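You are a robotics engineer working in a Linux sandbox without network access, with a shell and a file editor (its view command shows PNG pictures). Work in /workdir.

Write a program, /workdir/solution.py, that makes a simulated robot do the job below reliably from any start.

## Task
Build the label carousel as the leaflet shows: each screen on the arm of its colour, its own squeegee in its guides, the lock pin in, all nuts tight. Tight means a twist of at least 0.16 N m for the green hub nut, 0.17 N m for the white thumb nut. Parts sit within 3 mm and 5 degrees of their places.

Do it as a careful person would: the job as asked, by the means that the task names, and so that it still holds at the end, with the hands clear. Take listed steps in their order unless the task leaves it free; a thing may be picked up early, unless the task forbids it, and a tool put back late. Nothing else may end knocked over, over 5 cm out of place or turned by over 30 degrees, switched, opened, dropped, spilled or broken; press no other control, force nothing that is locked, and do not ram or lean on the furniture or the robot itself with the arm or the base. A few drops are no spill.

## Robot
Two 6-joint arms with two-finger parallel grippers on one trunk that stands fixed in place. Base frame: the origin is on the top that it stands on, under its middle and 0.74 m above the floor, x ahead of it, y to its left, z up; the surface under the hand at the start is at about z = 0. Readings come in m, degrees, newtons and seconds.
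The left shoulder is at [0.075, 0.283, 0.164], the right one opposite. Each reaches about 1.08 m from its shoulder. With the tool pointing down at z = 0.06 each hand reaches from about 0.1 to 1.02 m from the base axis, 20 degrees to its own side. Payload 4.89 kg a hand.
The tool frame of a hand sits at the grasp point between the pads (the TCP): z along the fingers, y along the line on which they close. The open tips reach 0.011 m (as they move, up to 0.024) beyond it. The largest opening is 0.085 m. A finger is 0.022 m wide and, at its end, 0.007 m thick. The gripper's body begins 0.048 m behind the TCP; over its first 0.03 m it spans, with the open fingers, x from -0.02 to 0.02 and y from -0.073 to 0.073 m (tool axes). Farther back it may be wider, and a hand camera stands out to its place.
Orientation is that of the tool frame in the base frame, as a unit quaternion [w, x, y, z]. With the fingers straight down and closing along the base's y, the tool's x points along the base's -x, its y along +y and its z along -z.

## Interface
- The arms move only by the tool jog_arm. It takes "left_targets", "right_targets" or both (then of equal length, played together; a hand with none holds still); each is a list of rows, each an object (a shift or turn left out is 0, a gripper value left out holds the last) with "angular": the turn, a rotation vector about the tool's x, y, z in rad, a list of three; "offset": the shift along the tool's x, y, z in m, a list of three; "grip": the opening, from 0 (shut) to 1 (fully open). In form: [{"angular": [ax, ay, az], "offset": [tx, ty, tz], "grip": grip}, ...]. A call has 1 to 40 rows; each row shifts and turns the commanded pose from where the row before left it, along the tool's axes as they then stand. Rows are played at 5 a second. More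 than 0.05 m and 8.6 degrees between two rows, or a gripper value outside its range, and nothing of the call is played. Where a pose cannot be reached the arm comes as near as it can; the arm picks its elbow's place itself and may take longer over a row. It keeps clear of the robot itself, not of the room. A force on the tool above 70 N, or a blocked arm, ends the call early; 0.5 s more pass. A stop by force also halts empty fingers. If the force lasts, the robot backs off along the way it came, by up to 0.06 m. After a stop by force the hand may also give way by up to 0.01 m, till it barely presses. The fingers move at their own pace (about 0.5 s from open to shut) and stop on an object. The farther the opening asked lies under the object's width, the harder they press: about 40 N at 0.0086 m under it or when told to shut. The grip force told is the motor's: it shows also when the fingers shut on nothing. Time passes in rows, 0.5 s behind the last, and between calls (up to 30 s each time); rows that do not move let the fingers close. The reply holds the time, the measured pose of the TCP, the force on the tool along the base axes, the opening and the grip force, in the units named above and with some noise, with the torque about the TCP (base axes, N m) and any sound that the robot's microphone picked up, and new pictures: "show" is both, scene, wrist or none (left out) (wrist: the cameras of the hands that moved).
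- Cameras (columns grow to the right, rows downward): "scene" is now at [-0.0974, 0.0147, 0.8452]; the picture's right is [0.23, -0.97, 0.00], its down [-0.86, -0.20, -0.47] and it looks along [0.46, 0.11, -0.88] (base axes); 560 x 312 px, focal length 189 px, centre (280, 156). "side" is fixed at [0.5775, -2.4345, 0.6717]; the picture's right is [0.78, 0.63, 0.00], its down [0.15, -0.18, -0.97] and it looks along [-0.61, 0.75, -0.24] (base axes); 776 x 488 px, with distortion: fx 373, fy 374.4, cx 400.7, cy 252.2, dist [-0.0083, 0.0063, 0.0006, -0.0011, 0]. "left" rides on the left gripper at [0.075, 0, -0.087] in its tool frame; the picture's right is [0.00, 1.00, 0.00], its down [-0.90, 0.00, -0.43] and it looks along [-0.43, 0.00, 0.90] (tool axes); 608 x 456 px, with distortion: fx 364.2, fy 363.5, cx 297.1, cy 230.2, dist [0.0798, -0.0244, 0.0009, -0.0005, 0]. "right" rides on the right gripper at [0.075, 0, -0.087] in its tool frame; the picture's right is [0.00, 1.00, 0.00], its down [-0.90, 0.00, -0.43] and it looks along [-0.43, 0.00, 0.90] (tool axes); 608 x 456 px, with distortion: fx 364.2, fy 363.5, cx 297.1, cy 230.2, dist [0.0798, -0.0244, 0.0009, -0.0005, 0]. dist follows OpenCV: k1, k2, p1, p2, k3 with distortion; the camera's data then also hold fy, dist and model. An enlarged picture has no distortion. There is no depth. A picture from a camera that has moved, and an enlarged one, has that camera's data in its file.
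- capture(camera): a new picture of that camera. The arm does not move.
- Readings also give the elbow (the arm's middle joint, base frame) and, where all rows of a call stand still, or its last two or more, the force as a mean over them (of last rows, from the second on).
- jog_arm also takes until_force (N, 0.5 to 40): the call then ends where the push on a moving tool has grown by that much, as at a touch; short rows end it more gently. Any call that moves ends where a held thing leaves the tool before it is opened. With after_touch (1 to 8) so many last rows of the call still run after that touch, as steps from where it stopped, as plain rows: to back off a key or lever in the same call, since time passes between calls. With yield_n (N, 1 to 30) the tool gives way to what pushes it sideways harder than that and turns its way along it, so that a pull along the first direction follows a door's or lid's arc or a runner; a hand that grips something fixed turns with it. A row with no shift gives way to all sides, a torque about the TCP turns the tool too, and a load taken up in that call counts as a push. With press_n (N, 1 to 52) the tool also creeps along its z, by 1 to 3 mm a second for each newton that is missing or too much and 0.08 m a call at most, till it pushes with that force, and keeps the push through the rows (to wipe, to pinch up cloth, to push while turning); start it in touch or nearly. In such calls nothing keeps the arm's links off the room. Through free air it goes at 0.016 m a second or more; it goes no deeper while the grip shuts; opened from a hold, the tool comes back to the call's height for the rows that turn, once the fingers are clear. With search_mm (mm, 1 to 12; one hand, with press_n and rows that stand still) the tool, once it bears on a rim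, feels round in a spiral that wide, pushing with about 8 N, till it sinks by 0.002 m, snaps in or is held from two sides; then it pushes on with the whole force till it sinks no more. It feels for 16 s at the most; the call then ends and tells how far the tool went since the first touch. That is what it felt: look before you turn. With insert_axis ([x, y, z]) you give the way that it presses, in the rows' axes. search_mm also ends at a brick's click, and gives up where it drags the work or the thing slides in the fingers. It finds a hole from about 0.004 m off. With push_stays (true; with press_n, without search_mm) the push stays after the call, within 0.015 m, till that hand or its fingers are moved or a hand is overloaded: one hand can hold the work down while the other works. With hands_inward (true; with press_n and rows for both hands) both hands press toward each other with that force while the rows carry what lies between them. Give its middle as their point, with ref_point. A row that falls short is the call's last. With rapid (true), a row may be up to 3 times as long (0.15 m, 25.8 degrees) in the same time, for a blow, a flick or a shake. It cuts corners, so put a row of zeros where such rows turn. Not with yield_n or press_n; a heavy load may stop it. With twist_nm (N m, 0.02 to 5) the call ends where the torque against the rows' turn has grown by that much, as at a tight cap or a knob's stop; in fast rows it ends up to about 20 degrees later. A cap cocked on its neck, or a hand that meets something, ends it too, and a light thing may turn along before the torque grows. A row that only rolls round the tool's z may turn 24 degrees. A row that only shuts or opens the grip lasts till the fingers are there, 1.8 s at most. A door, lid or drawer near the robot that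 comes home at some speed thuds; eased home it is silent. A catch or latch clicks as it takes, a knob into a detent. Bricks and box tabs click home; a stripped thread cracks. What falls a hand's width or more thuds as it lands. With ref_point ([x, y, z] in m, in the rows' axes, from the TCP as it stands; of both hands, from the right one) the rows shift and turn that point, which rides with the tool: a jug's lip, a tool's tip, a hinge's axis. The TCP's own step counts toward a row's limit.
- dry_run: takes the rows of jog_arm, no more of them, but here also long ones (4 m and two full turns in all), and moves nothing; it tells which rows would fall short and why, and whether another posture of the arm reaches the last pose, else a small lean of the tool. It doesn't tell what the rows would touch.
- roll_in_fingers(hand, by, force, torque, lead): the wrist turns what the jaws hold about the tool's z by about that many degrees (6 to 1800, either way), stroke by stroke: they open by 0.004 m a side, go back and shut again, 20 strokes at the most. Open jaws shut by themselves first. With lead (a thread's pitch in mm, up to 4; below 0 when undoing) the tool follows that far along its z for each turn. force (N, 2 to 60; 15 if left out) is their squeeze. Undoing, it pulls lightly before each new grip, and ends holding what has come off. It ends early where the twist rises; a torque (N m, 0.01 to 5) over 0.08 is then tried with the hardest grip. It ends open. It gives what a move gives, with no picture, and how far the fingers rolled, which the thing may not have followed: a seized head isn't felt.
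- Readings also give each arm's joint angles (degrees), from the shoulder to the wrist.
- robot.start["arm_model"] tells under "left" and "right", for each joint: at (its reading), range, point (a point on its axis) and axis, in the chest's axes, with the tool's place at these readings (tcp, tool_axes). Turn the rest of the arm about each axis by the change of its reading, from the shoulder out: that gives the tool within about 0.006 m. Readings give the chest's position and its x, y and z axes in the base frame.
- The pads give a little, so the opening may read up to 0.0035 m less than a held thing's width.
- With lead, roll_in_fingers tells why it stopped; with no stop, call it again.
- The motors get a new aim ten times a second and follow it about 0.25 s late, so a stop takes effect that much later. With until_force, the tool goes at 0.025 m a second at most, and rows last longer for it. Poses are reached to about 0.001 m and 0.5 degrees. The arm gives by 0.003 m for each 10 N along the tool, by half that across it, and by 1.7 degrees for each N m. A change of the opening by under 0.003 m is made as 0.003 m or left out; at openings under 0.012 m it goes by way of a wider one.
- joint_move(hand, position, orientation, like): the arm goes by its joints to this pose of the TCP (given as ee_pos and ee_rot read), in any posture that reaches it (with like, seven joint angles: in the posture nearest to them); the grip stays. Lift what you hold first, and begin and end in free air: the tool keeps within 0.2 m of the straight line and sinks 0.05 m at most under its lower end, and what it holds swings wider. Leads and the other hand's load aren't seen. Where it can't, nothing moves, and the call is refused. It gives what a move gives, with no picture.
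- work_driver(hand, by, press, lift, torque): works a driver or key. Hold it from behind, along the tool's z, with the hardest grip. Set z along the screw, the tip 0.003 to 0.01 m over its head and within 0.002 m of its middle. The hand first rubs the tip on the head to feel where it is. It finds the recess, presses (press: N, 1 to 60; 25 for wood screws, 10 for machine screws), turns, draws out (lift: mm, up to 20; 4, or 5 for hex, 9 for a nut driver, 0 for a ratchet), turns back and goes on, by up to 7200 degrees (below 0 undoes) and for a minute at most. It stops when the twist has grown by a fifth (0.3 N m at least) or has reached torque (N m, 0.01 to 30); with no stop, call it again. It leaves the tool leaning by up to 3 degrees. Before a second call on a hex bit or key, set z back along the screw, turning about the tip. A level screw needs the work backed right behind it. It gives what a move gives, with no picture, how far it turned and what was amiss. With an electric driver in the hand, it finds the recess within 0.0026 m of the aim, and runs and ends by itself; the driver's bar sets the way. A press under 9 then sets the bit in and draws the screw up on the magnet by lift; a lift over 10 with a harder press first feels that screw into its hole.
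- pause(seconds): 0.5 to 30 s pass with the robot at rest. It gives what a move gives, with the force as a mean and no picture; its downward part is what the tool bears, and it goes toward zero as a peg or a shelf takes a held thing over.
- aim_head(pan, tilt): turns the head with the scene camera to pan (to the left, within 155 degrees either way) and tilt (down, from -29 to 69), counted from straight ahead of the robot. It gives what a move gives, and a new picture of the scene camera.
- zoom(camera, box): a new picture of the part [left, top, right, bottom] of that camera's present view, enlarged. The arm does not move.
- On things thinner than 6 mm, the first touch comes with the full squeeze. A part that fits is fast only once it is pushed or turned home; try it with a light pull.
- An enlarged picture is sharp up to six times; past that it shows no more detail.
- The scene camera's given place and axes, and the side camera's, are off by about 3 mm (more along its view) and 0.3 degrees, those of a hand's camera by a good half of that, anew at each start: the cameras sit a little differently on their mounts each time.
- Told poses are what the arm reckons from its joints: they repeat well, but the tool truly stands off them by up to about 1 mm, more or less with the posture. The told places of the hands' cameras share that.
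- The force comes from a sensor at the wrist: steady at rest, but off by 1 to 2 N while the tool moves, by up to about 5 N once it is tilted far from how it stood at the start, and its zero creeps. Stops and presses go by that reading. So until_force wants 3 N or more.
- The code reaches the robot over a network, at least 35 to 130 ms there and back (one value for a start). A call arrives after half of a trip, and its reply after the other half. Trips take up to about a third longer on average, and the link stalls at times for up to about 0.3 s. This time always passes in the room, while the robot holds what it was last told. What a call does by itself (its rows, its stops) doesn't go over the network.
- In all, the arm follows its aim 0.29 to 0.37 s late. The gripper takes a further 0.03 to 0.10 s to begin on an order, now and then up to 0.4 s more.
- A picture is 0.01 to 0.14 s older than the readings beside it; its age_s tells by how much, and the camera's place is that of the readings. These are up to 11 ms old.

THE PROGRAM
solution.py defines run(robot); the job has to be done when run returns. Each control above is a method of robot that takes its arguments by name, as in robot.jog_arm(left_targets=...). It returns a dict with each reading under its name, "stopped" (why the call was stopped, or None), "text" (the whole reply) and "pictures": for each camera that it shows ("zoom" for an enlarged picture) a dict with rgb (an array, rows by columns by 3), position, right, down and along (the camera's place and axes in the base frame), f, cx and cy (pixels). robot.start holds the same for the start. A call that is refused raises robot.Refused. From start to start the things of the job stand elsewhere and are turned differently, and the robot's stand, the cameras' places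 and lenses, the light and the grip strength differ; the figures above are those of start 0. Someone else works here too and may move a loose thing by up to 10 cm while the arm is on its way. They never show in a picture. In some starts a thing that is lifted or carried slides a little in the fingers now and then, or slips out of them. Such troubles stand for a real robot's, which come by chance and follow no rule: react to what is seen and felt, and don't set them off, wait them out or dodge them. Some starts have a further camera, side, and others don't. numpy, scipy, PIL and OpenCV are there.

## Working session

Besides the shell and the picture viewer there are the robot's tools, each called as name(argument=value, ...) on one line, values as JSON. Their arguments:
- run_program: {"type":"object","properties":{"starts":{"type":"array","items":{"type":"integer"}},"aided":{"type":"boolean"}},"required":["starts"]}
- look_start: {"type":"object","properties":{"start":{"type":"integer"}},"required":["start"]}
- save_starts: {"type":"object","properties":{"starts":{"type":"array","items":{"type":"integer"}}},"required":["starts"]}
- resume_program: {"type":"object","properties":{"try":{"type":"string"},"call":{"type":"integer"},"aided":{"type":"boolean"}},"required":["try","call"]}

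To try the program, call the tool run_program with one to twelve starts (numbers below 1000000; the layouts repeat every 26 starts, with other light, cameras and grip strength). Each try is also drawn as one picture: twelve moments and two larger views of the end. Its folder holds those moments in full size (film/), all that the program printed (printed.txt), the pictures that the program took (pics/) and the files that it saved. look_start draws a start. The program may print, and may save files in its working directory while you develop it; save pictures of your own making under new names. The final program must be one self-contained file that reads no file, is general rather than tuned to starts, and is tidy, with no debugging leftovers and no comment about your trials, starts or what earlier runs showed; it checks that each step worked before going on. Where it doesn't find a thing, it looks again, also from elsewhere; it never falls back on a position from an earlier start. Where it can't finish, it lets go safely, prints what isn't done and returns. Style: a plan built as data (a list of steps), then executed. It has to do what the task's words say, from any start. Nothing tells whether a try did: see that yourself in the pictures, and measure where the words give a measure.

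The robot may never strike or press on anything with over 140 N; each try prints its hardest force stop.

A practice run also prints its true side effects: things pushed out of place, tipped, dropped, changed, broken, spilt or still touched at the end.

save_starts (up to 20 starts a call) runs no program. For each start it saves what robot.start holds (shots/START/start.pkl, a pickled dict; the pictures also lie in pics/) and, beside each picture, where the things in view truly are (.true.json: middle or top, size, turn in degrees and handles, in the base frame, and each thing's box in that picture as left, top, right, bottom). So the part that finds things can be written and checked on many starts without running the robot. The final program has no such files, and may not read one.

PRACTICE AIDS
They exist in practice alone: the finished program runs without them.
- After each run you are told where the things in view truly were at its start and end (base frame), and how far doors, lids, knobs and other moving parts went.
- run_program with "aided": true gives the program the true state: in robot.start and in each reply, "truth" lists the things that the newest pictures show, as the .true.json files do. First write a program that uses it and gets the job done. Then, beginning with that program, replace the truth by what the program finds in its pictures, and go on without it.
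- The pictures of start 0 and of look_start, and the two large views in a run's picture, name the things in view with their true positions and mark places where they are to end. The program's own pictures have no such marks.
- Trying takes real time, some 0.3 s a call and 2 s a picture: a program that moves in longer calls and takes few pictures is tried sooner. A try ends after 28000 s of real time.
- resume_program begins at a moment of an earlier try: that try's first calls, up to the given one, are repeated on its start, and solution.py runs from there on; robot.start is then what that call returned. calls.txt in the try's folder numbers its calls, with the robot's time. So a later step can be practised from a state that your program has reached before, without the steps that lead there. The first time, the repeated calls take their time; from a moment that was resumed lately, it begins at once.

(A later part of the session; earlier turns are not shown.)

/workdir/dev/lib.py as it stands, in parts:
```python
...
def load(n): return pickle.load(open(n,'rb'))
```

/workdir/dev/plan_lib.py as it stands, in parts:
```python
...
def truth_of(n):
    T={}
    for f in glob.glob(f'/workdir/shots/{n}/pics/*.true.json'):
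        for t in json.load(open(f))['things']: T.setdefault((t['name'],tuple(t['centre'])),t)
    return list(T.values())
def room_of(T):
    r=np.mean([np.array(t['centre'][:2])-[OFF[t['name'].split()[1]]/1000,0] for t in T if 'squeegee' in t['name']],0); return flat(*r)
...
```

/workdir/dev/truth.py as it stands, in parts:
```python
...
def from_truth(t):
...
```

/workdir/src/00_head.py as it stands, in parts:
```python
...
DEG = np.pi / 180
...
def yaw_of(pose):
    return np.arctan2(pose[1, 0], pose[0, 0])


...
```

```bash
cd /workdir && cat src/70_job.py src/90_plan.py dev/log.py dev/r1.py dev/r2.py dev/x.py dev/build.py dev/plan_lib.py dev/truth.py dev/lib.py dev/replay.py dev/t4.py; ls runs; du -sh runs; df -h /workdir | tail -1
```

```text
# ---------------------------------------------------------------- taking parts and putting them on

HOVER = 12 * MM  # a part waits this far above the first thing that it can touch
SEATED = np.array([3 * MM, 3 * MM, 0.5 * MM, 0.4 * DEG, 0.4 * DEG, 3 * DEG])
IN_HAND = np.array([2 * MM, 0.3 * MM, 1 * MM, 0.4 * DEG, 2 * DEG, 1 * DEG])


class Job(Planner):
    """The skills that the plan's steps name."""

    def part(self, name):
        return next(part for part in self.parts if part.name == name)

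    def target(self, step):
        """Where a step's part belongs, by what is known of the part that it goes on."""
        host = next((part for part in self.parts if part.name == step.host and part.step), self.part("base"))
        pose = host.pose @ (inverse(host.step.seat) if host.step else np.eye(4)) @ step.seat
        return flat(pose[0, 3], pose[1, 3], yaw_of(pose), step.seat[2, 3])

    def goals(self, step):
        return [self.target(step) @ spin for spin in turns(KINDS[step.part].symmetry)]

    def remeasure(self, arm, part):
        """Look closely at a loose part; forget it if it is not there."""
        view = arm.look(apply(part.pose, part.shape.corners * 1.3))
        found = fit([view], part.shape, part.pose, 3 * MM, others=self.things(part))
        if not self.convincing(view, part.shape, found):
            self.parts.remove(part)
            raise Trouble(f"the {part.name} is not where it was")
        part.pose = found.pose

    def take(self, way):
        arm, part, grasp = way.arm, way.part, way.grasp
        within = inverse(part.pose) @ way.start
        self.use(arm)
        arm.grip(grasp.width + 2 * GAP)
        self.travel(arm, raised(way.start @ grasp.tool, ABOVE))
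        self.remeasure(arm, part)
        part.pose = part.pose @ within
        tool = part.pose @ grasp.tool
        arm.glide(raised(tool, 30 * MM))
        if arm.feel(tool, 5 * MM, 6):
            arm.glide(raised(tool, ABOVE))
            raise Trouble(f"the fingers met something on the way to the {part.name}")
        arm.settle(tool)
        arm.grip(grasp.width - 10 * MM)
        arm.load, arm.load_pose = part, inverse(arm.pose) @ part.pose
        self.check_hold(arm, grasp)
        arm.glide(raised(arm.pose, ABOVE), 15 * MM)
        self.check_hold(arm, grasp)

    def check_hold(self, arm, grasp):
        if not -4 * MM < arm.opening - grasp.width < 2 * MM:
            part, arm.load = arm.load, None
            self.parts.remove(part)
            raise Trouble(f"the {part.name} is not in the fingers")

    def outlook(self, arm, hover, host, seat):
        """A pose near the hovering one from which the camera sees the host past the load."""
        back = -unit(hover[:3, 0] * [1, 1, 0])
        poses = [shift(*along * back + across * hover[:3, 1] + up * UP) @ hover for along, across, up in (
            (0, 0, 0), (0.04, 0, 0.01), (0.08, 0, 0.02), (0.12, 0, 0.03), (0.04, 0.07, 0.02), (0.04, -0.07, 0.02),
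            (-0.04, 0, 0.03), (0, 0.11, 0.03), (0, -0.11, 0.03))]
        free = self.space(arm, self.things()).line_clearance([hover] * len(poses), poses, 6) > 0
        merits = []
        for pose in poses:
            view = arm.foresee(pose)
            rows = host.shape.edges(apply(inverse(host.pose), view.eye))
            points = apply(host.pose, rows[:, :3])
            near = rows[:, 6] / (1 + (norm(points - seat) / 0.04) ** 2)
            merits.append(near @ view.sees(points, self.things(host)) / (1 + norm(pose[:3, 3] - hover[:3, 3]) / 0.25))
        return poses[int(np.argmax(np.where(free, merits, -1)))]

    def line_up(self, way, step):
        """Hover over the seat, measure the host and the load, and tell the tool's pose when the part is home."""
        arm, part, host = way.arm, way.part, self.part(step.host)
        spin = inverse(self.target(step)) @ way.goal
        hover = raised(way.goal @ inverse(arm.load_pose), step.entry + HOVER)
        seat = apply(way.goal, part.shape.middle)
        outlook, views = self.outlook(arm, hover, host, seat), []
        self.travel(arm, outlook)
        if outlook is not hover and apart(outlook, hover) > MM:
            views.append(arm.look(around(seat, 0.06)))
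            arm.glide(hover)
            views[0].blockers.append((part.shape, outlook @ arm.load_pose))
        self.check_hold(arm, way.grasp)
        views.append(arm.look(np.vstack([around(seat, 0.03), apply(arm.pose @ arm.load_pose, part.shape.corners)])))
        held = fit(views[-1:], part.shape, arm.pose @ arm.load_pose, 2.5 * MM, IN_HAND, arm.pose @ shift(z=15 * MM))
        self.note("held", held, untwist(held.pose @ inverse(arm.pose @ arm.load_pose)), arm, views[-1])
        arm.load_pose = inverse(arm.pose) @ held.pose
        views[-1].blockers.append((part.shape, held.pose))
        found = fit(views, host.shape, host.pose, 2.5 * MM, SEATED, shift(*seat), self.things(host))
        self.note("host", found, host, views)
        host.pose = found.pose
        return self.target(step) @ spin @ inverse(arm.load_pose)

    def lower(self, arm, home, step):
        arm.settle(raised(home, step.entry + 3 * MM))
        touched = arm.feel(raised(home, step.short or -2 * MM), 2 * MM, 5)
        self.note("lower", touched, arm, home)
        return arm.pose[2, 3] - home[2, 3]

    def let_go(self, arm, width):
        arm.load.pose = arm.pose @ arm.load_pose
        arm.load = None
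        arm.grip(width + 2 * GAP)
        arm.glide(raised(arm.pose, ABOVE), 20 * MM)

    def slide_on(self, step):
        way = min((way for part in self.parts if part.name == step.part and not part.step
                   for way in self.ways(part, self.goals(step), step.short)), key=lambda way: way.cost)
        self.note("way", way)
        self.take(way)
        home = self.line_up(way, step)
        self.lower(way.arm, home, step)
        self.let_go(way.arm, way.grasp.width)
        part = way.part
        view = way.arm.look(apply(part.pose, part.shape.corners * 1.3))
        found = fit([view], part.shape, raised(part.pose, step.seat[2, 3] - part.pose[2, 3]), 2 * MM, SEATED, others=self.things(part))
        self.note("placed", found, part, view, self.target(step))
        part.pose, part.step = found.pose, step

    def note(self, *a):
        pass


# ---------------------------------------------------------------- the plan

# The skill, the part, the part that it goes on, its seat in the base's frame, how far above the seat
# it first meets something, and how far above the seat it has to be let go for the fingers' sake.
Step = namedtuple("Step", "skill part host seat entry short", defaults=(0.0,))


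def on_arm(colour, x, z):
    return turn("z", COLOURS.index(colour) * np.pi / 2) @ shift(x * MM, 0, z * MM)


PLAN = [
    Step(Job.slide_on, "bearing ring", "base", shift(z=46 * MM), 48.5 * MM),
    Step(Job.slide_on, "platen", "base", shift(128 * MM, 0, 46 * MM), 10 * MM),
    Step(Job.slide_on, "rotor", "base", shift(z=54 * MM), 40.5 * MM),
    Step(Job.slide_on, "collar", "rotor", shift(z=74 * MM), 20.5 * MM),
    Step(Job.slide_on, "lock pin", "rotor", shift(LOCK * MM, LOCK * MM, 62 * MM), 20 * MM, 6 * MM),
    Step(Job.slide_on, "hub nut", "rotor", shift(z=82 * MM), 12.5 * MM),
    *(Step(Job.slide_on, f"{colour} screen", "rotor", on_arm(colour, 0, 62), 26 * MM) for colour in COLOURS),
    *(Step(Job.slide_on, "thumb nut", f"{colour} screen", on_arm(colour, 60, 78), 10 * MM) for colour in COLOURS),
    *(Step(Job.slide_on, f"{colour} squeegee", f"{colour} screen", on_arm(colour, 160.5, 63), 27 * MM) for colour in COLOURS),
]


def run(robot):
    job = Job(robot, Counter(["base"] + [step.part for step in PLAN]))
    job.find_room()
    for arm in job.arms:
        job.calibrate(arm)
    job.search()
    for step in PLAN:
        step.skill(job, step)
import pickle,time,traceback
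np.set_printoptions(precision=2,suppress=True,linewidth=220)
def P(p): return '(%.1f %.1f %.1f yaw %.1f lean %.1f)'%(*(p[:3,3]*1000),yaw_of(p)/DEG,min(lean_of(p),np.pi-lean_of(p))/DEG)
def six(p): return untwist(p)*[1e3,1e3,1e3,57.3,57.3,57.3]
class Spy:
    """counts calls, keeps truth"""
    def __init__(s,robot): s._r=robot; s.start=robot.start; s.n=0; s.truth={}; s.Refused=robot.Refused; s.last=None; s.t=0
    def __getattr__(s,name):
        f=getattr(s._r,name)
        def g(**k):
            r=f(**k); s.n+=1; s.last=r; s.t=r.get('t',s.t)
            for t in r.get('truth',[]) or []:
                if 'centre' in t: s.truth[t['name']]=t
            if r.get('stopped'): print('   [%d] %s stopped: %s'%(s.n,name,r['stopped']))
            return r
        return g
SPY=[None]; LOOKS=[0]
def log(*a): print('[%d t%.0f c%.0f]'%(SPY[0].n,SPY[0].t,time.process_time()),*a,flush=True)
_look=Arm.look
def look(self,points=None):
    v=_look(self,points); v.n=SPY[0].n
    p=dict(SPY[0].last['pictures']['zoom']); p['rgb']=None
    pickle.dump(dict(p=p,mount=self.mount,tool=self.pose,opening=self.opening,side=self.side,truth=SPY[0].last.get('truth'),load=self.load and (self.load.name,self.load_pose)),open('v%03d.pkl'%v.n,'wb'))
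    return v
Arm.look=look
def overlay(name,view,shape,pose,others=()):
    im=np.ascontiguousarray(view.rgb[...,::-1]); m=match_edges(view,shape,pose,MM,others)
    if m:
        for Q,w in zip(view.project(m.points)[0],inliers(m,max(0.8*MM,2*m.pixel))):
            cv2.circle(im,tuple(int(round(c*16)) for c in Q),16,(0,255,0) if w>0.4 else (0,0,255),-1,cv2.LINE_AA,4)
    cv2.imwrite('o%03d_%s.jpg'%(view.n,name.replace(' ','_')),im)
def note(self,what,*a):
    if what=='way':
        w=a[0]; log('WAY',w.part.name,w.arm.side,'cost %.2f'%w.cost,'pick',P(w.start@w.grasp.tool),'place',P(w.goal@w.grasp.tool))
    elif what=='held':
        f,_,arm,v=a; c=arm.pose@shift(z=0.015); log('  held score %.2f n %.0f'%(f.score,f.count),'change in tool',six(inverse(c)@f.pose@inverse(arm.pose@arm.load_pose)@c),'opening %.1f'%(arm.opening*1e3)); overlay('held',v,arm.load.shape,f.pose)
    elif what=='host':
        f,host,vs=a; log('  host',host.name,'score %.2f n %.0f'%(f.score,f.count),P(f.pose),'change',six(inverse(host.pose)@f.pose),len(vs),'views')
        for v in vs: overlay('host',v,host.shape,f.pose,self.things(host))
    elif what=='lower':
        t,arm,home=a; log('  lower touched',t,'off',(arm.pose[:3,3]-home[:3,3])*1e3,'F',arm.force,'M',arm.moment)
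    elif what=='placed':
        f,part,v,tg=a; log('  placed',part.name,'score %.2f n %.0f'%(f.score,f.count),P(f.pose),'target',P(tg)); overlay('placed',v,part.shape,f.pose,self.things(part))
    else: log(what,*a)
Job.note=note
_conv=Scene.convincing
def conv(view,shape,found):
    ok=_conv(view,shape,found); name=[k for k in KINDS if KINDS[k].shape is shape][0]
    log('  check',name,P(found.pose),'score %.2f n %.0f col %.2f'%(found.score,found.count,colour_error(view,shape,found.pose)),'OK' if ok else 'no','pic',view.n)
    overlay(name,view,shape,found.pose); return ok
Scene.convincing=staticmethod(conv)
_cal=calibrate
def calibrate(views,shape,pose):
    m,f=_cal(views,shape,pose); log('mount',six(m),'rack',P(f.pose),'score %.2f'%f.score,len(views)); return m,f
def save_state(job,tag):
    pickle.dump(dict(room=job.room,parts=[(p.name,p.pose,p.rest and [r is p.rest for r in KINDS[p.name].rests].index(True),p.step and [s is p.step for s in PLAN].index(True)) for p in job.parts],mounts=[a.mount for a in job.arms]),open('state_%s.pkl'%tag,'wb')); log('STATE',tag)
def load_state(job,f):
    s=pickle.load(open(f,'rb')); job.room=s['room']
    job.parts=[Part(n,p,None if r is None else KINDS[n].rests[r],None if k is None else PLAN[k]) for n,p,r,k in s['parts']]
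    for a,m in zip(job.arms,s['mounts']): a.mount=m
def resumed(robot,start,state=None):
    """job from a resumed moment"""
    s0=pickle.load(open('/workdir/shots/%d/start.pkl'%start,'rb')); s=dict(robot.start)
    s['arm_model']=s0['arm_model']; s['pictures']=s0['pictures']; s.setdefault('chest position',s0['chest position'])
    robot=SPY[0]=Spy(robot); robot.start=s
    if 'left_ee_pos' not in s: s.update({k:v for k,v in robot.pause(seconds=0.5).items() if k!='pictures'})
    job=Job(robot,Counter(["base"]+[step.part for step in PLAN]))
    if state: load_state(job,'/workdir/runs/'+state)
    return robot,job
def show(arm,what=''): log(what,P(arm.pose),'open %.1f'%(arm.opening*1e3),'F',arm.force,'M',np.round(arm.moment,3).tolist(),'q6 %.0f'%(arm.joints[5]/DEG))
def tail(r): print('      >',' | '.join(l for l in r['text'].splitlines() if not l.startswith(('left_','right_','chest','t:','head'))))
def run(robot):
    robot=SPY[0]=Spy(robot)
    job = Job(robot, Counter(["base"] + [step.part for step in PLAN]))
    try:
        job.find_room(); log('room',P(job.room))
        for arm in job.arms: job.calibrate(arm)
        job.search()
        for i,step in enumerate(PLAN[:5]):
            save_state(job,i)
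            step.skill(job, step)
        save_state(job,5)
    except Exception: traceback.print_exc(); print(traceback.format_exc())
def run(robot):
    robot=SPY[0]=Spy(robot)
    job = Job(robot, Counter(["base"] + [step.part for step in PLAN]))
    try:
        job.find_room(); log('room',P(job.room))
        for arm in job.arms: job.calibrate(arm)
        job.search()
    except Exception: print(traceback.format_exc())
    save_state(job,0)
def run(robot):
    robot,job=resumed(robot,0,'008_start0/state_2.pkl'); arm=job.arms[1]
    show(arm,'start'); arm.rest(1); show(arm,'rest')
    down=(arm.pose[:3,:3].T@-UP).tolist()
    for i in range(6):
        arm.jog([{}]*5,press_n=8,yield_n=2,insert_axis=down); show(arm,'press'); tail(robot.last)
    arm.rest(1); show(arm,'rest')
    arm.grip(0.034); show(arm)
import glob,sys
src=''.join(open(f).read() for f in sorted(glob.glob('/workdir/src/*.py')))
for f in sys.argv[1:]: src+='\n\n'+open('/workdir/dev/'+f).read()
open('/workdir/solution.py','w').write(src); compile(src,'s','exec'); print(src.count('\n'),'lines')
exec(open('/workdir/dev/lib.py').read()); exec(open('/workdir/dev/truth.py').read())
OFF={'red':-51,'black':-17,'yellow':17,'blue':51}
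def truth_of(n):
    T={}
    for f in glob.glob(f'/workdir/shots/{n}/pics/*.true.json'):
        for t in json.load(open(f))['things']: T.setdefault((t['name'],tuple(t['centre'])),t)
    return list(T.values())
def room_of(T):
    r=np.mean([np.array(t['centre'][:2])-[OFF[t['name'].split()[1]]/1000,0] for t in T if 'squeegee' in t['name']],0); return flat(*r)
class Fake:
    def __init__(s,n): s.start=load(f'/workdir/shots/{n}/start.pkl')
# truth -> my poses
NAMES={'carousel base':'base','four-armed rotor':'rotor','white platen':'platen','white collar':'collar','orange lock pin':'lock pin','green hub nut':'hub nut','white thumb nut':'thumb nut'}
def from_truth(t):
    n=t['name']; x,y,z=t['centre']; yaw=t.get('yaw',0)*DEG
    if 'leaflet' in n: return None,None
    k=NAMES.get(n) or ('bearing ring' if 'ring' in n else n.replace('small ',''))
    if k not in KINDS: return None,None
    z0=t['foot_top_z'][0]
    if k=='base': return k,flat(x,y,yaw-np.pi/2,z0)@shift(-0.061)
    if k=='rotor': return k,flat(x,y,yaw-np.pi/2,z0)
    if 'screen' in k: return k,flat(x,y,yaw-np.pi/2,z0)@shift(-0.1045)
    if k=='platen': return k,flat(x,y,yaw+np.pi/2,z0)
    if 'squeegee' in k: return k,flat(x,y,yaw+np.pi/2,z0)
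    if k=='lock pin' and t['tilt']>45: return k,flat(x,y,yaw-np.pi/2)@shift(0.002)@KINDS[k].rests[0].pose
    return k,flat(x,y,0,z0)
def undist(p):
    K=np.array([[p['f'],0,p['cx']],[0,p.get('fy',p['f']),p['cy']],[0,0,1]]); K2=K.copy(); K2[1,1]=p['f']
    q=dict(p); q['rgb']=cv2.undistort(p['rgb'],K,np.array(p['dist']),None,K2); return q
import glob,pickle,json,os,sys,time
for _f in sorted(glob.glob('/workdir/src/*.py')): exec(compile(open(_f).read(),_f,'exec'))
np.set_printoptions(precision=3,suppress=True,linewidth=200)
def load(n): return pickle.load(open(n,'rb'))
exec(open('/workdir/dev/plan_lib.py').read())
_l=open('/workdir/dev/log.py').read()
exec(_l.split('class Spy')[0]); exec('def load_state'+_l.split('def load_state')[1].split('def resumed')[0]); exec('def overlay'+_l.split('def overlay')[1].split('def note')[0].replace("'o%03d","'/tmp/o%03d"))
def getview(run,n,mount=None):
    d=load(f'/workdir/runs/{run}/v{n:03d}.pkl'); p=dict(d['p']); p['rgb']=cv2.imread(f'/workdir/runs/{run}/pics/{n:03d}_zoom.png')[...,::-1].copy()
    m=mount if mount is not None else d['mount'] if d['mount'] is not None else np.eye(4)
    v=View(p,m); v.blockers=[(finger_shape(d['opening']),d['tool'])]; v.n=n; v.d=d; return v
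def numbers(run): return sorted(int(os.path.basename(f)[1:4]) for f in glob.glob(f'/workdir/runs/{run}/v???.pkl'))
exec(open('/workdir/dev/plan_lib.py').read()); exec(open('/workdir/dev/log.py').read().split('_look=Arm.look')[0]); exec('def load_state'+open('/workdir/dev/log.py').read().split('def load_state')[1].split('def resumed')[0])
job=Job(Fake(0),Counter()); load_state(job,'/workdir/runs/008_start0/state_4.pkl')
part=job.part('lock pin'); step=PLAN[4]
gs=list(grasps(part.shape,part.rest)); print(len(gs))
for arm in job.arms:
    t=job.table(arm,gs,[part.pose],job.things(part)); print(arm.side,[(P(part.pose@g.tool),round(c,2)) for g,c in zip(gs,t[:,0]) if np.isfinite(c)])
    t=job.table(arm,gs,[raised(g,step.short) for g in job.goals(step)],job.things(part)); print(np.isfinite(t).sum(1))
def why(arm,tool,opening,obst):
    for sh,po in job.surroundings()+obst+[(TABLE,np.eye(4))]:
        b=hand_balls(opening); d=sh.distance(apply(inverse(po)@tool,b[:,:3]))-b[:,3]-b[:,4]
        if d.min()<0.003: print('   ',[k for k in KINDS if KINDS[k].shape is sh],sh.high*1e3,d.min()*1e3,b[d.argmin()]*1e3)
for g in gs:
    print(P(part.pose@g.tool)); why(job.arms[1],part.pose@g.tool,0.024,job.things(part))
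003_start1
004_start0
005_start0
006_start0
007_start0
008_start0
009_start0
010_start1
010_start13
010_start14
010_start17
010_start18
010_start19
010_start2
010_start4
010_start6
010_start8
405M	runs
/dev/vda        252G  2.0G   80G   3% /
```

```bash
cd /workdir && ls runs/008_start0 | head -80; ls runs/008_start0/film | head -30; ls start0/pics; cat runs/008_start0/printed.txt | tail -50
```

```text
calls.txt
film
film.png
o028_base.jpg
o029_rotor.jpg
o030_yellow_screen.jpg
o031_red_screen.jpg
o032_blue_screen.jpg
o033_black_screen.jpg
o034_platen.jpg
o035_hub_nut.jpg
o036_bearing_ring.jpg
o037_collar.jpg
o038_collar.jpg
o039_collar.jpg
o040_collar.jpg
o041_collar.jpg
o042_collar.jpg
o043_collar.jpg
o044_collar.jpg
o045_collar.jpg
o046_thumb_nut.jpg
o047_thumb_nut.jpg
o048_thumb_nut.jpg
o049_thumb_nut.jpg
o052_hub_nut.jpg
o053_lock_pin.jpg
o054_collar.jpg
o055_thumb_nut.jpg
o058_blue_screen.jpg
o061_hub_nut.jpg
o064_bearing_ring.jpg
o071_held.jpg
o071_host.jpg
o077_placed.jpg
o080_platen.jpg
o088_host.jpg
o090_held.jpg
o090_host.jpg
o096_placed.jpg
o099_rotor.jpg
o107_host.jpg
o109_held.jpg
o109_host.jpg
o115_placed.jpg
o118_collar.jpg
o126_held.jpg
o126_host.jpg
o132_placed.jpg
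pics
printed.txt
solution.py
state_0.pkl
state_1.pkl
state_2.pkl
state_3.pkl
state_4.pkl
v002.pkl
v005.pkl
v007.pkl
v009.pkl
v011.pkl
v013.pkl
v016.pkl
v018.pkl
v020.pkl
v022.pkl
v025.pkl
v027.pkl
v028.pkl
v029.pkl
v030.pkl
v031.pkl
v032.pkl
v033.pkl
v034.pkl
v035.pkl
v036.pkl
v037.pkl
v038.pkl
00_0s.png
01_20s.png
02_47s.png
03_68s.png
04_90s.png
05_106s.png
06_127s.png
07_142s.png
08_166s.png
09_186s.png
10_221s.png
11_242s.png
000_left.json
000_left.png
000_right.json
000_right.png
000_scene.json
000_scene.png
000_side.json
000_side.png
[61 t112 c21] STATE 0
[61 t112 c23] WAY bearing ring left cost 0.01 pick (367.0 36.0 24.7 yaw 150.0 lean 0.0) place (401.0 260.1 70.7 yaw 180.0 lean 0.0)
[64 t120 c24]   check bearing ring (366.8 36.2 -0.0 yaw 0.0 lean 0.0) score 0.98 n 163 col 0.24 OK pic 64
[71 t133 c24]   held score 1.00 n 127 change in tool [-0.25  0.2  -0.3  -0.01 -0.16 -0.01] opening 31.6
[71 t133 c24]   host base score 0.89 n 192 (400.9 260.4 0.1 yaw -180.0 lean 0.1) change [ 0.14 -0.38  0.2  -0.01 -0.06  0.04] 1 views
   [74] jog_arm stopped: stopped in row 28 (left hand): the force on the tool changed by as much as was asked; the commanded pose now lies on the row's line, as far along as the tool got
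[74 t142 c24]   lower touched True off [-0.25 -0.37  0.37] F [ 0.9 -0.5 -0.1] M [0.1  0.1  0.02]
[77 t145 c24]   placed bearing ring score 0.98 n 135 (400.4 260.2 46.0 yaw 0.3 lean 0.1) target (400.9 260.5 46.0 yaw -180.0 lean 0.0)
[77 t145 c24] STATE 1
[77 t145 c25] WAY platen left cost 0.21 pick (381.8 152.6 23.5 yaw -171.5 lean 12.0) place (274.3 260.4 69.5 yaw -180.0 lean 12.0)
[80 t150 c25]   check platen (379.9 152.7 0.1 yaw 8.4 lean 0.0) score 0.99 n 272 col 0.53 OK pic 80
[90 t165 c25]   held score 0.99 n 240 change in tool [-0.02  0.94 -0.02 -0.05 -0.17  0.09] opening 56.1
[90 t165 c26]   host base score 0.78 n 153 (400.9 260.2 0.1 yaw 179.9 lean 0.1) change [-0.03  0.19  0.08  0.11  0.12 -0.11] 2 views
   [93] jog_arm stopped: stopped in row 9 (left hand): the force on the tool changed by as much as was asked; the commanded pose now lies on the row's line, as far along as the tool got
[93 t170 c26]   lower touched True off [ 0.15 -0.08  0.53] F [-0.4 -0.4  0.9] M [ 0.04 -0.06  0.  ]
[96 t173 c26]   placed platen score 0.99 n 272 (273.1 260.3 46.3 yaw -0.3 lean 0.2) target (272.8 260.6 46.0 yaw 179.9 lean 0.0)
[96 t173 c26] STATE 2
[96 t173 c27] WAY rotor left cost 0.48 pick (400.8 496.1 35.1 yaw -105.0 lean 12.0) place (400.2 258.2 89.1 yaw -105.1 lean 12.0)
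[99 t180 c27]   check rotor (400.5 498.1 0.1 yaw 179.9 lean 0.0) score 0.89 n 600 col 0.56 OK pic 99
[109 t196 c28]   held score 0.87 n 473 change in tool [-0.72 -0.06 -0.15  0.03  0.05 -0.44] opening 23.1
[109 t196 c28]   host base score 0.84 n 306 (400.6 259.6 0.8 yaw 179.9 lean 0.2) change [ 0.29  0.64  0.63 -0.01  0.06  0.01] 2 views
   [112] jog_arm stopped: stopped in row 11 (left hand): the force on the tool changed by as much as was asked; the commanded pose now lies on the row's line, as far along as the tool got
[112 t202 c28]   lower touched True off [ 0.03  0.48 26.13] F [-0.9  0.2 -4. ] M [-0.07  0.1   0.03]
[115 t205 c29]   placed rotor score 0.36 n 238 (400.9 260.0 54.2 yaw -179.9 lean 0.3) target (400.5 259.7 54.0 yaw 179.9 lean 0.0)
[115 t205 c29] STATE 3
[115 t205 c31] WAY collar left cost 0.01 pick (622.2 -35.5 25.2 yaw 120.0 lean 0.0) place (400.8 260.1 99.2 yaw -179.9 lean 0.0)
[118 t216 c31]   check collar (621.7 -35.7 -0.0 yaw 0.0 lean 0.0) score 0.99 n 143 col 0.56 OK pic 118
[126 t232 c32]   held score 0.95 n 99 change in tool [ 0.05  0.21 -0.08 -0.01  0.05  0.01] opening 24.8
[126 t232 c32]   host rotor score 0.43 n 114 (400.9 260.0 54.4 yaw -177.4 lean 0.2) change [-0.06  0.04  0.17 -0.06 -0.04  2.47] 1 views
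   [129] jog_arm stopped: stopped in row 14 (left hand): the force on the tool changed by as much as was asked; the commanded pose now lies on the row's line, as far along as the tool got
[129 t239 c32]   lower touched True off [ 0.39 -0.04  0.87] F [ 0.7 -0.5  0.4] M [0.06 0.07 0.02]
[132 t242 c32]   placed collar score 0.97 n 133 (401.4 260.0 74.1 yaw 2.7 lean 0.2) target (400.9 260.0 74.0 yaw -177.4 lean 0.0)
[132 t242 c32] STATE 4
Traceback (most recent call last):
  File "solution.py", line 1407, in run
    step.skill(job, step)
    ~~~~~~~~~~^^^^^^^^^^^
  File "solution.py", line 1285, in slide_on
    way = min((way for part in self.parts if part.name == step.part and not part.step
ValueError: min() iterable argument is empty
Traceback (most recent call last):
  File "solution.py", line 1407, in run
    step.skill(job, step)
    ~~~~~~~~~~^^^^^^^^^^^
  File "solution.py", line 1285, in slide_on
    way = min((way for part in self.parts if part.name == step.part and not part.step
ValueError: min() iterable argument is empty
```

View /workdir/start0/pics/000_scene.png

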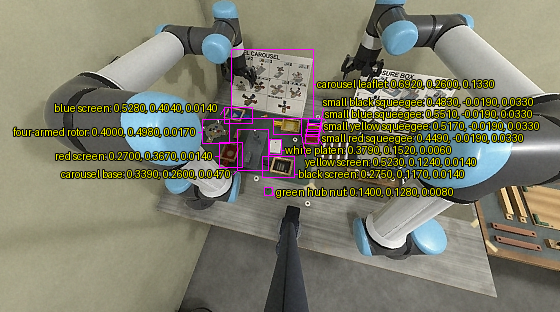

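View /workdir/runs/008_start0/film.png

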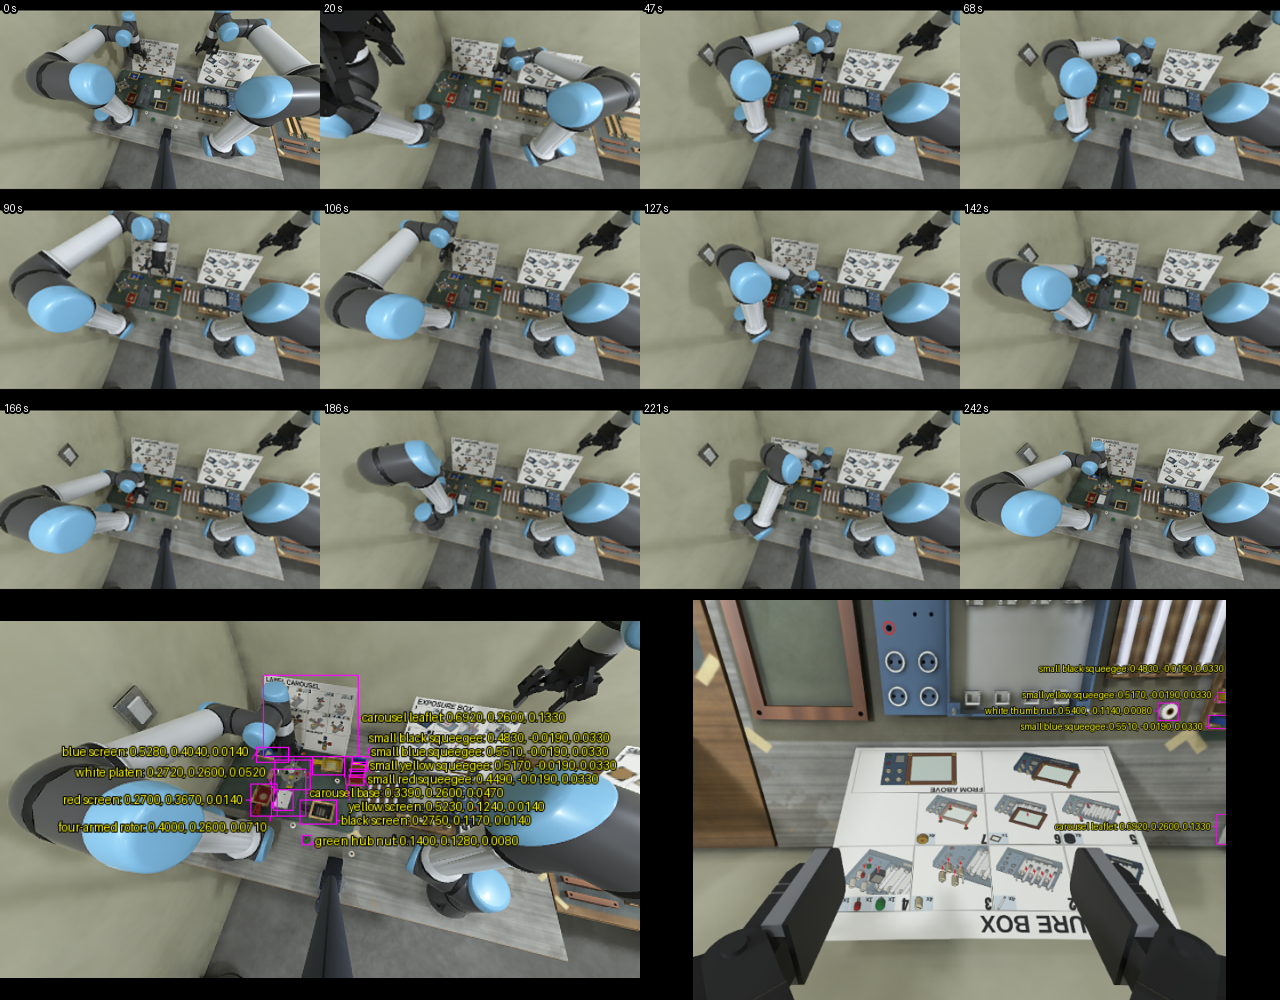

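```bash
cd /workdir && cat > /tmp/lay.py <<'E'
exec(open('/workdir/dev/plan_lib.py').read())
for n in range(26):
    T=truth_of(n); room=room_of(T) if any('squeegee' in t['name'] for t in T) else None
    s=load(f'/workdir/shots/{n}/start.pkl')
    out=[]
    for t in T:
        k,p=from_truth(t)
        if k and 'squeegee' not in k: out.append('%s(%d,%d,%d)'%(k.replace(' screen','S').replace('thumb nut','tn').replace('bearing ',''),*(p[:2,3]*1000),yaw_of(p)/DEG))
    print(n,None if room is None else (room[:2,3]*1000).round(),' '.join(out))
E
python3 /tmp/lay.py; cat shots/0/pics/000_scene.true.json | head -c 1800
```

```text
0 [500. -19.] base(400,260,-180) platen(379,152,9) rotor(400,498,-180) collar(621,-36,0) yellowS(517,228,-87) redS(165,367,0) blueS(526,299,89) blackS(275,221,-90) lock pin(556,260,-65) hub nut(140,128,0) tn(540,-114,0)
1 [450. -69.] base(325,208,179) platen(344,93,-3) ring(253,-134,0) rotor(421,426,-94) yellowS(475,171,-90) redS(139,356,26) blueS(460,145,93) blackS(245,170,-93) hub nut(508,-150,0) tn(58,160,0)
2 [500. 181.] base(373,461,-178) platen(364,318,-2) ring(96,279,0) rotor(378,700,101) collar(258,116,0) yellowS(499,429,-81) redS(139,519,76) blueS(536,494,91) blackS(113,310,-12) lock pin(436,563,-90) hub nut(469,483,0) tn(615,198,0)
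3 [500. -19.] base(400,260,-180) platen(393,96,-157) ring(236,-60,0) rotor(400,498,-180) collar(665,-4,0) yellowS(501,216,-89) redS(322,424,-174) blueS(525,298,90) blackS(275,221,-90) hub nut(349,-37,0) tn(130,160,0) tn(147,73,0)
4 [500. -19.] base(409,262,-180) platen(142,285,-76) ring(399,157,0) rotor(400,498,-180) yellowS(511,225,-89) redS(221,325,81) blueS(525,298,90) blackS(278,174,-87) tn(498,261,0)
5 [500. -19.] base(400,260,-180) platen(100,295,60) ring(333,-24,0) rotor(400,498,-180) yellowS(494,214,-92) redS(275,298,90) blueS(525,298,90) blackS(421,148,-151) lock pin(374,340,-146) hub nut(385,-41,0) tn(268,-60,0) tn(178,13,0)
6 [500. -69.] base(129,243,0) platen(526,204,-106) ring(651,-80,0) rotor(395,443,-176) collar(199,-85,0) yellowS(518,45,162) redS(195,318,99) blueS(525,248,90) blackS(237,201,-91) lock pin(347,187,-82) hub nut(345,-53,0) tn(581,-150,0)
7 [500.  81.] base(407,373,-176) platen(416,267,3) ring(396,179,0) rotor(367,588,-178) collar(304,15,0) yellowS(401,177,-2) redS(263,489,147) blueS(535,420,95) blackS(316,252,-101) lock pin(500,400,-107) hub nut(189,176,0) tn(248,267,0)
8 [500. 181.] base(407,480,179) platen(404,350,10) ring(285,124,0) rotor(394,677,-179) collar(630,168,0) yellowS(519,437,-90) redS(194,699,-130) blueS(525,498,90) blackS(301,369,-92) hub nut(198,275,0) tn(179,191,0) tn(712,208,0)
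9 [500. -69.] base(405,209,179) platen(524,215,9) ring(350,99,0) rotor(400,448,-180) collar(208,12,0) yellowS(567,27,155) redS(275,248,90) blueS(538,258,91) blackS(138,103,89) lock pin(414,343,-32) hub nut(292,14,0) tn(217,87,0)
10 [500. 181.] base(400,460,-180) platen(374,354,-2) ring(339,184,0) rotor(373,695,4) collar(255,88,0) yellowS(525,421,-90) redS(192,685,-117) blueS(514,495,87) blackS(100,318,10) lock pin(495,491,-37) hub nut(257,225,0) tn(617,210,0)
11 [500.  81.] base(373,362,179) platen(378,219,-101) ring(353,76,0) rotor(356,597,179) collar(530,8,0) yellowS(522,335,-94) redS(87,629,-35) blueS(523,371,85) blackS(275,321,-90) lock pin(515,349,-133) hub nut(269,49,0) tn(598,35,0)
12 [500. -19.] base(400,260,-180) platen(143,68,149) ring(635,-18,0) rotor(400,498,-180) collar(442,159,0) yellowS(542,73,179) redS(196,544,-65) blueS(526,282,89) blackS(275,221,-90) lock pin(486,257,-99) tn(550,216,0)
13 [450. -69.] base(125,257,0) platen(335,133,112) ring(566,-61,0) rotor(347,436,-179) yellowS(475,172,-90) redS(212,319,98) blueS(475,248,90) blackS(221,162,-90) lock pin(454,210,42) tn(304,-19,0) tn(484,-175,0)
14 [450. -69.] base(319,229,177) platen(309,40,148) ring(538,-145,0) rotor(350,448,-180) yellowS(480,179,-92) redS(143,272,-171) blueS(474,297,89) blackS(45,38,-4)
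15 [500.  81.] base(400,360,-180) platen(165,495,102) ring(124,99,0) rotor(400,598,-180) collar(198,130,0) yellowS(351,243,-11) redS(267,399,89) blueS(515,318,87) blackS(281,321,-88) lock pin(522,635,-99) hub nut(696,92,0) tn(94,196,0)
16 [500.  31.] base(405,315,178) platen(407,197,5) rotor(400,548,-180) collar(532,294,0) yellowS(512,284,-83) redS(284,633,-115) blueS(532,333,89) blackS(286,271,-89) hub nut(530,-45,0) tn(639,46,0) tn(609,-50,0)
17 [450. 131.] base(350,410,-180) platen(95,302,26) ring(80,191,0) rotor(346,640,-176) collar(531,61,0) yellowS(483,412,-92) redS(160,651,-138) blueS(478,379,90) blackS(215,351,-79) lock pin(402,519,-19) hub nut(201,11,0) tn(137,29,0)
18 [500. 281.] base(366,575,-176) platen(384,431,30) ring(653,349,0) rotor(400,798,-180) collar(107,300,0) yellowS(501,578,-88) redS(262,704,144) blueS(525,598,90) blackS(272,509,-90) lock pin(132,561,67) hub nut(618,228,0) tn(312,300,0)
19 [500. 281.] base(410,576,171) platen(137,579,-15) ring(629,309,0) rotor(400,798,-180) collar(537,127,0) yellowS(525,521,-90) redS(145,817,-85) blueS(525,598,90) blackS(403,397,-171) lock pin(392,475,-6) tn(419,435,0) tn(286,470,0)
20 [500.  81.] base(386,377,-179) platen(357,149,-83) ring(656,67,0) rotor(396,595,178) collar(456,229,0) yellowS(539,447,-90) redS(272,626,-134) blueS(524,405,85) blackS(255,326,-103) lock pin(565,190,-20) tn(327,228,0) tn(332,67,0)
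21 [500. 181.] base(377,461,178) platen(339,326,-24) ring(544,476,0) rotor(400,698,-180) collar(76,233,0) yellowS(525,421,-90) redS(111,562,51) blueS(529,488,90) blackS(292,292,-178) lock pin(488,420,-41) hub nut(667,188,0) tn(283,206,0)
22 [500. -19.] base(368,262,176) platen(395,97,-167) ring(164,91,0) rotor(400,498,-180) yellowS(531,234,-91) redS(186,362,65) blueS(525,298,90) blackS(275,221,-90) lock pin(532,300,-13) hub nut(322,-12,0) tn(24,109,0) tn(159,-26,0)
23 [500. -19.] base(400,260,-180) platen(407,136,9) ring(634,-20,0) rotor(225,482,109) collar(216,-123,0) yellowS(545,271,-100) redS(99,362,-80) blueS(560,397,126) blackS(275,195,-85) lock pin(500,304,-18) hub nut(149,-88,0) tn(257,-33,0)
24 [500.  31.] base(400,310,-180) platen(116,285,41) ring(380,205,0) rotor(400,548,-180) yellowS(532,276,-94) redS(238,377,90) blueS(525,348,90) blackS(275,271,-90) lock pin(441,128,13) hub nut(570,-88,0) tn(381,82,0) tn(283,-87,0)
25 [500. 281.] base(400,560,-180) platen(403,458,9) ring(197,201,0) rotor(366,804,-6) collar(178,312,0) yellowS(526,535,-89) redS(250,686,-180) blueS(507,500,85) blackS(286,499,-93) lock pin(152,577,117) hub nut(375,375,0) tn(327,276,0)
{"time_s": 0.0, "things": [{"name": "carousel base", "centre": [0.339, 0.26, 0.047], "size": [0.1, 0.222, 0.094], "yaw": -90.0, "tilt": 0, "foot_top_z": [0.0, 0.094], "box": [237, 129, 268, 170]}, {"name": "white platen", "centre": [0.379, 0.152, 0.006], "size": [0.056, 0.08, 0.012], "yaw": -81.0, "tilt": 0, "foot_top_z": [0.0, 0.012], "box": [269, 139, 281, 154]}, {"name": "four-armed rotor", "centre": [0.4, 0.498, 0.017], "size": [0.154, 0.154, 0.034], "yaw": -90.0, "tilt": 0, "foot_top_z": [0.0, 0.034], "box": [202, 119, 229, 143]}, {"name": "white collar", "centre": [0.621, -0.036, 0.004], "size": [0.026, 0.026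, 0.008], "yaw": 137.0, "tilt": 0, "foot_top_z": [0.0, 0.008]}, {"name": "yellow screen", "centre": [0.523, 0.124, 0.014], "size": [0.084, 0.147, 0.028], "yaw": 3.0, "tilt": 0, "foot_top_z": [0.0, 0.028], "box": [273, 118, 301, 134]}, {"name": "small yellow squeegee", "centre": [0.517, -0.019, 0.033], "size": [0.063, 0.01, 0.054], "yaw": -90.0, "tilt": 0, "foot_top_z": [0.006, 0.06], "box": [307, 123, 320, 131]}, {"name": "red screen", "centre": [0.27, 0.367, 0.014], "size": [0.084, 0.147, 0.028], "yaw": 90.0, "tilt": 0, "foot_top_z": [0.0, 0.028], "box": [219, 142, 242, 167]}, {"name": "small red squeegee", "centre": [0.449, -0.019, 0.033], "size": [0.063, 0.01, 0.054], "yaw": -90.0, "tilt": 0, "foot_top_z": [0.006, 0.06], "box": [305, 134, 318, 143]}, {"name": "blue screen", "centre": [0.528, 0.404, 0.014], "size": [0.084, 0.147, 0.028], "yaw": 179.0, "tilt": 0, "foot_top_z": [0.0, 0.028], "box": [224, 107, 252, 123]}, {"name": "small blue squeegee", "centre": [0.551, -0.019, 0.033], "size": [0.063, 0.01, 0.054], "yaw": -90.0, "tilt": 0, "foot_top_z": [0.006, 0.06], "box": [308, 118, 321, 125]}, {"name": "black screen", "centre": [0.275, 0.117, 0.014], "size
```

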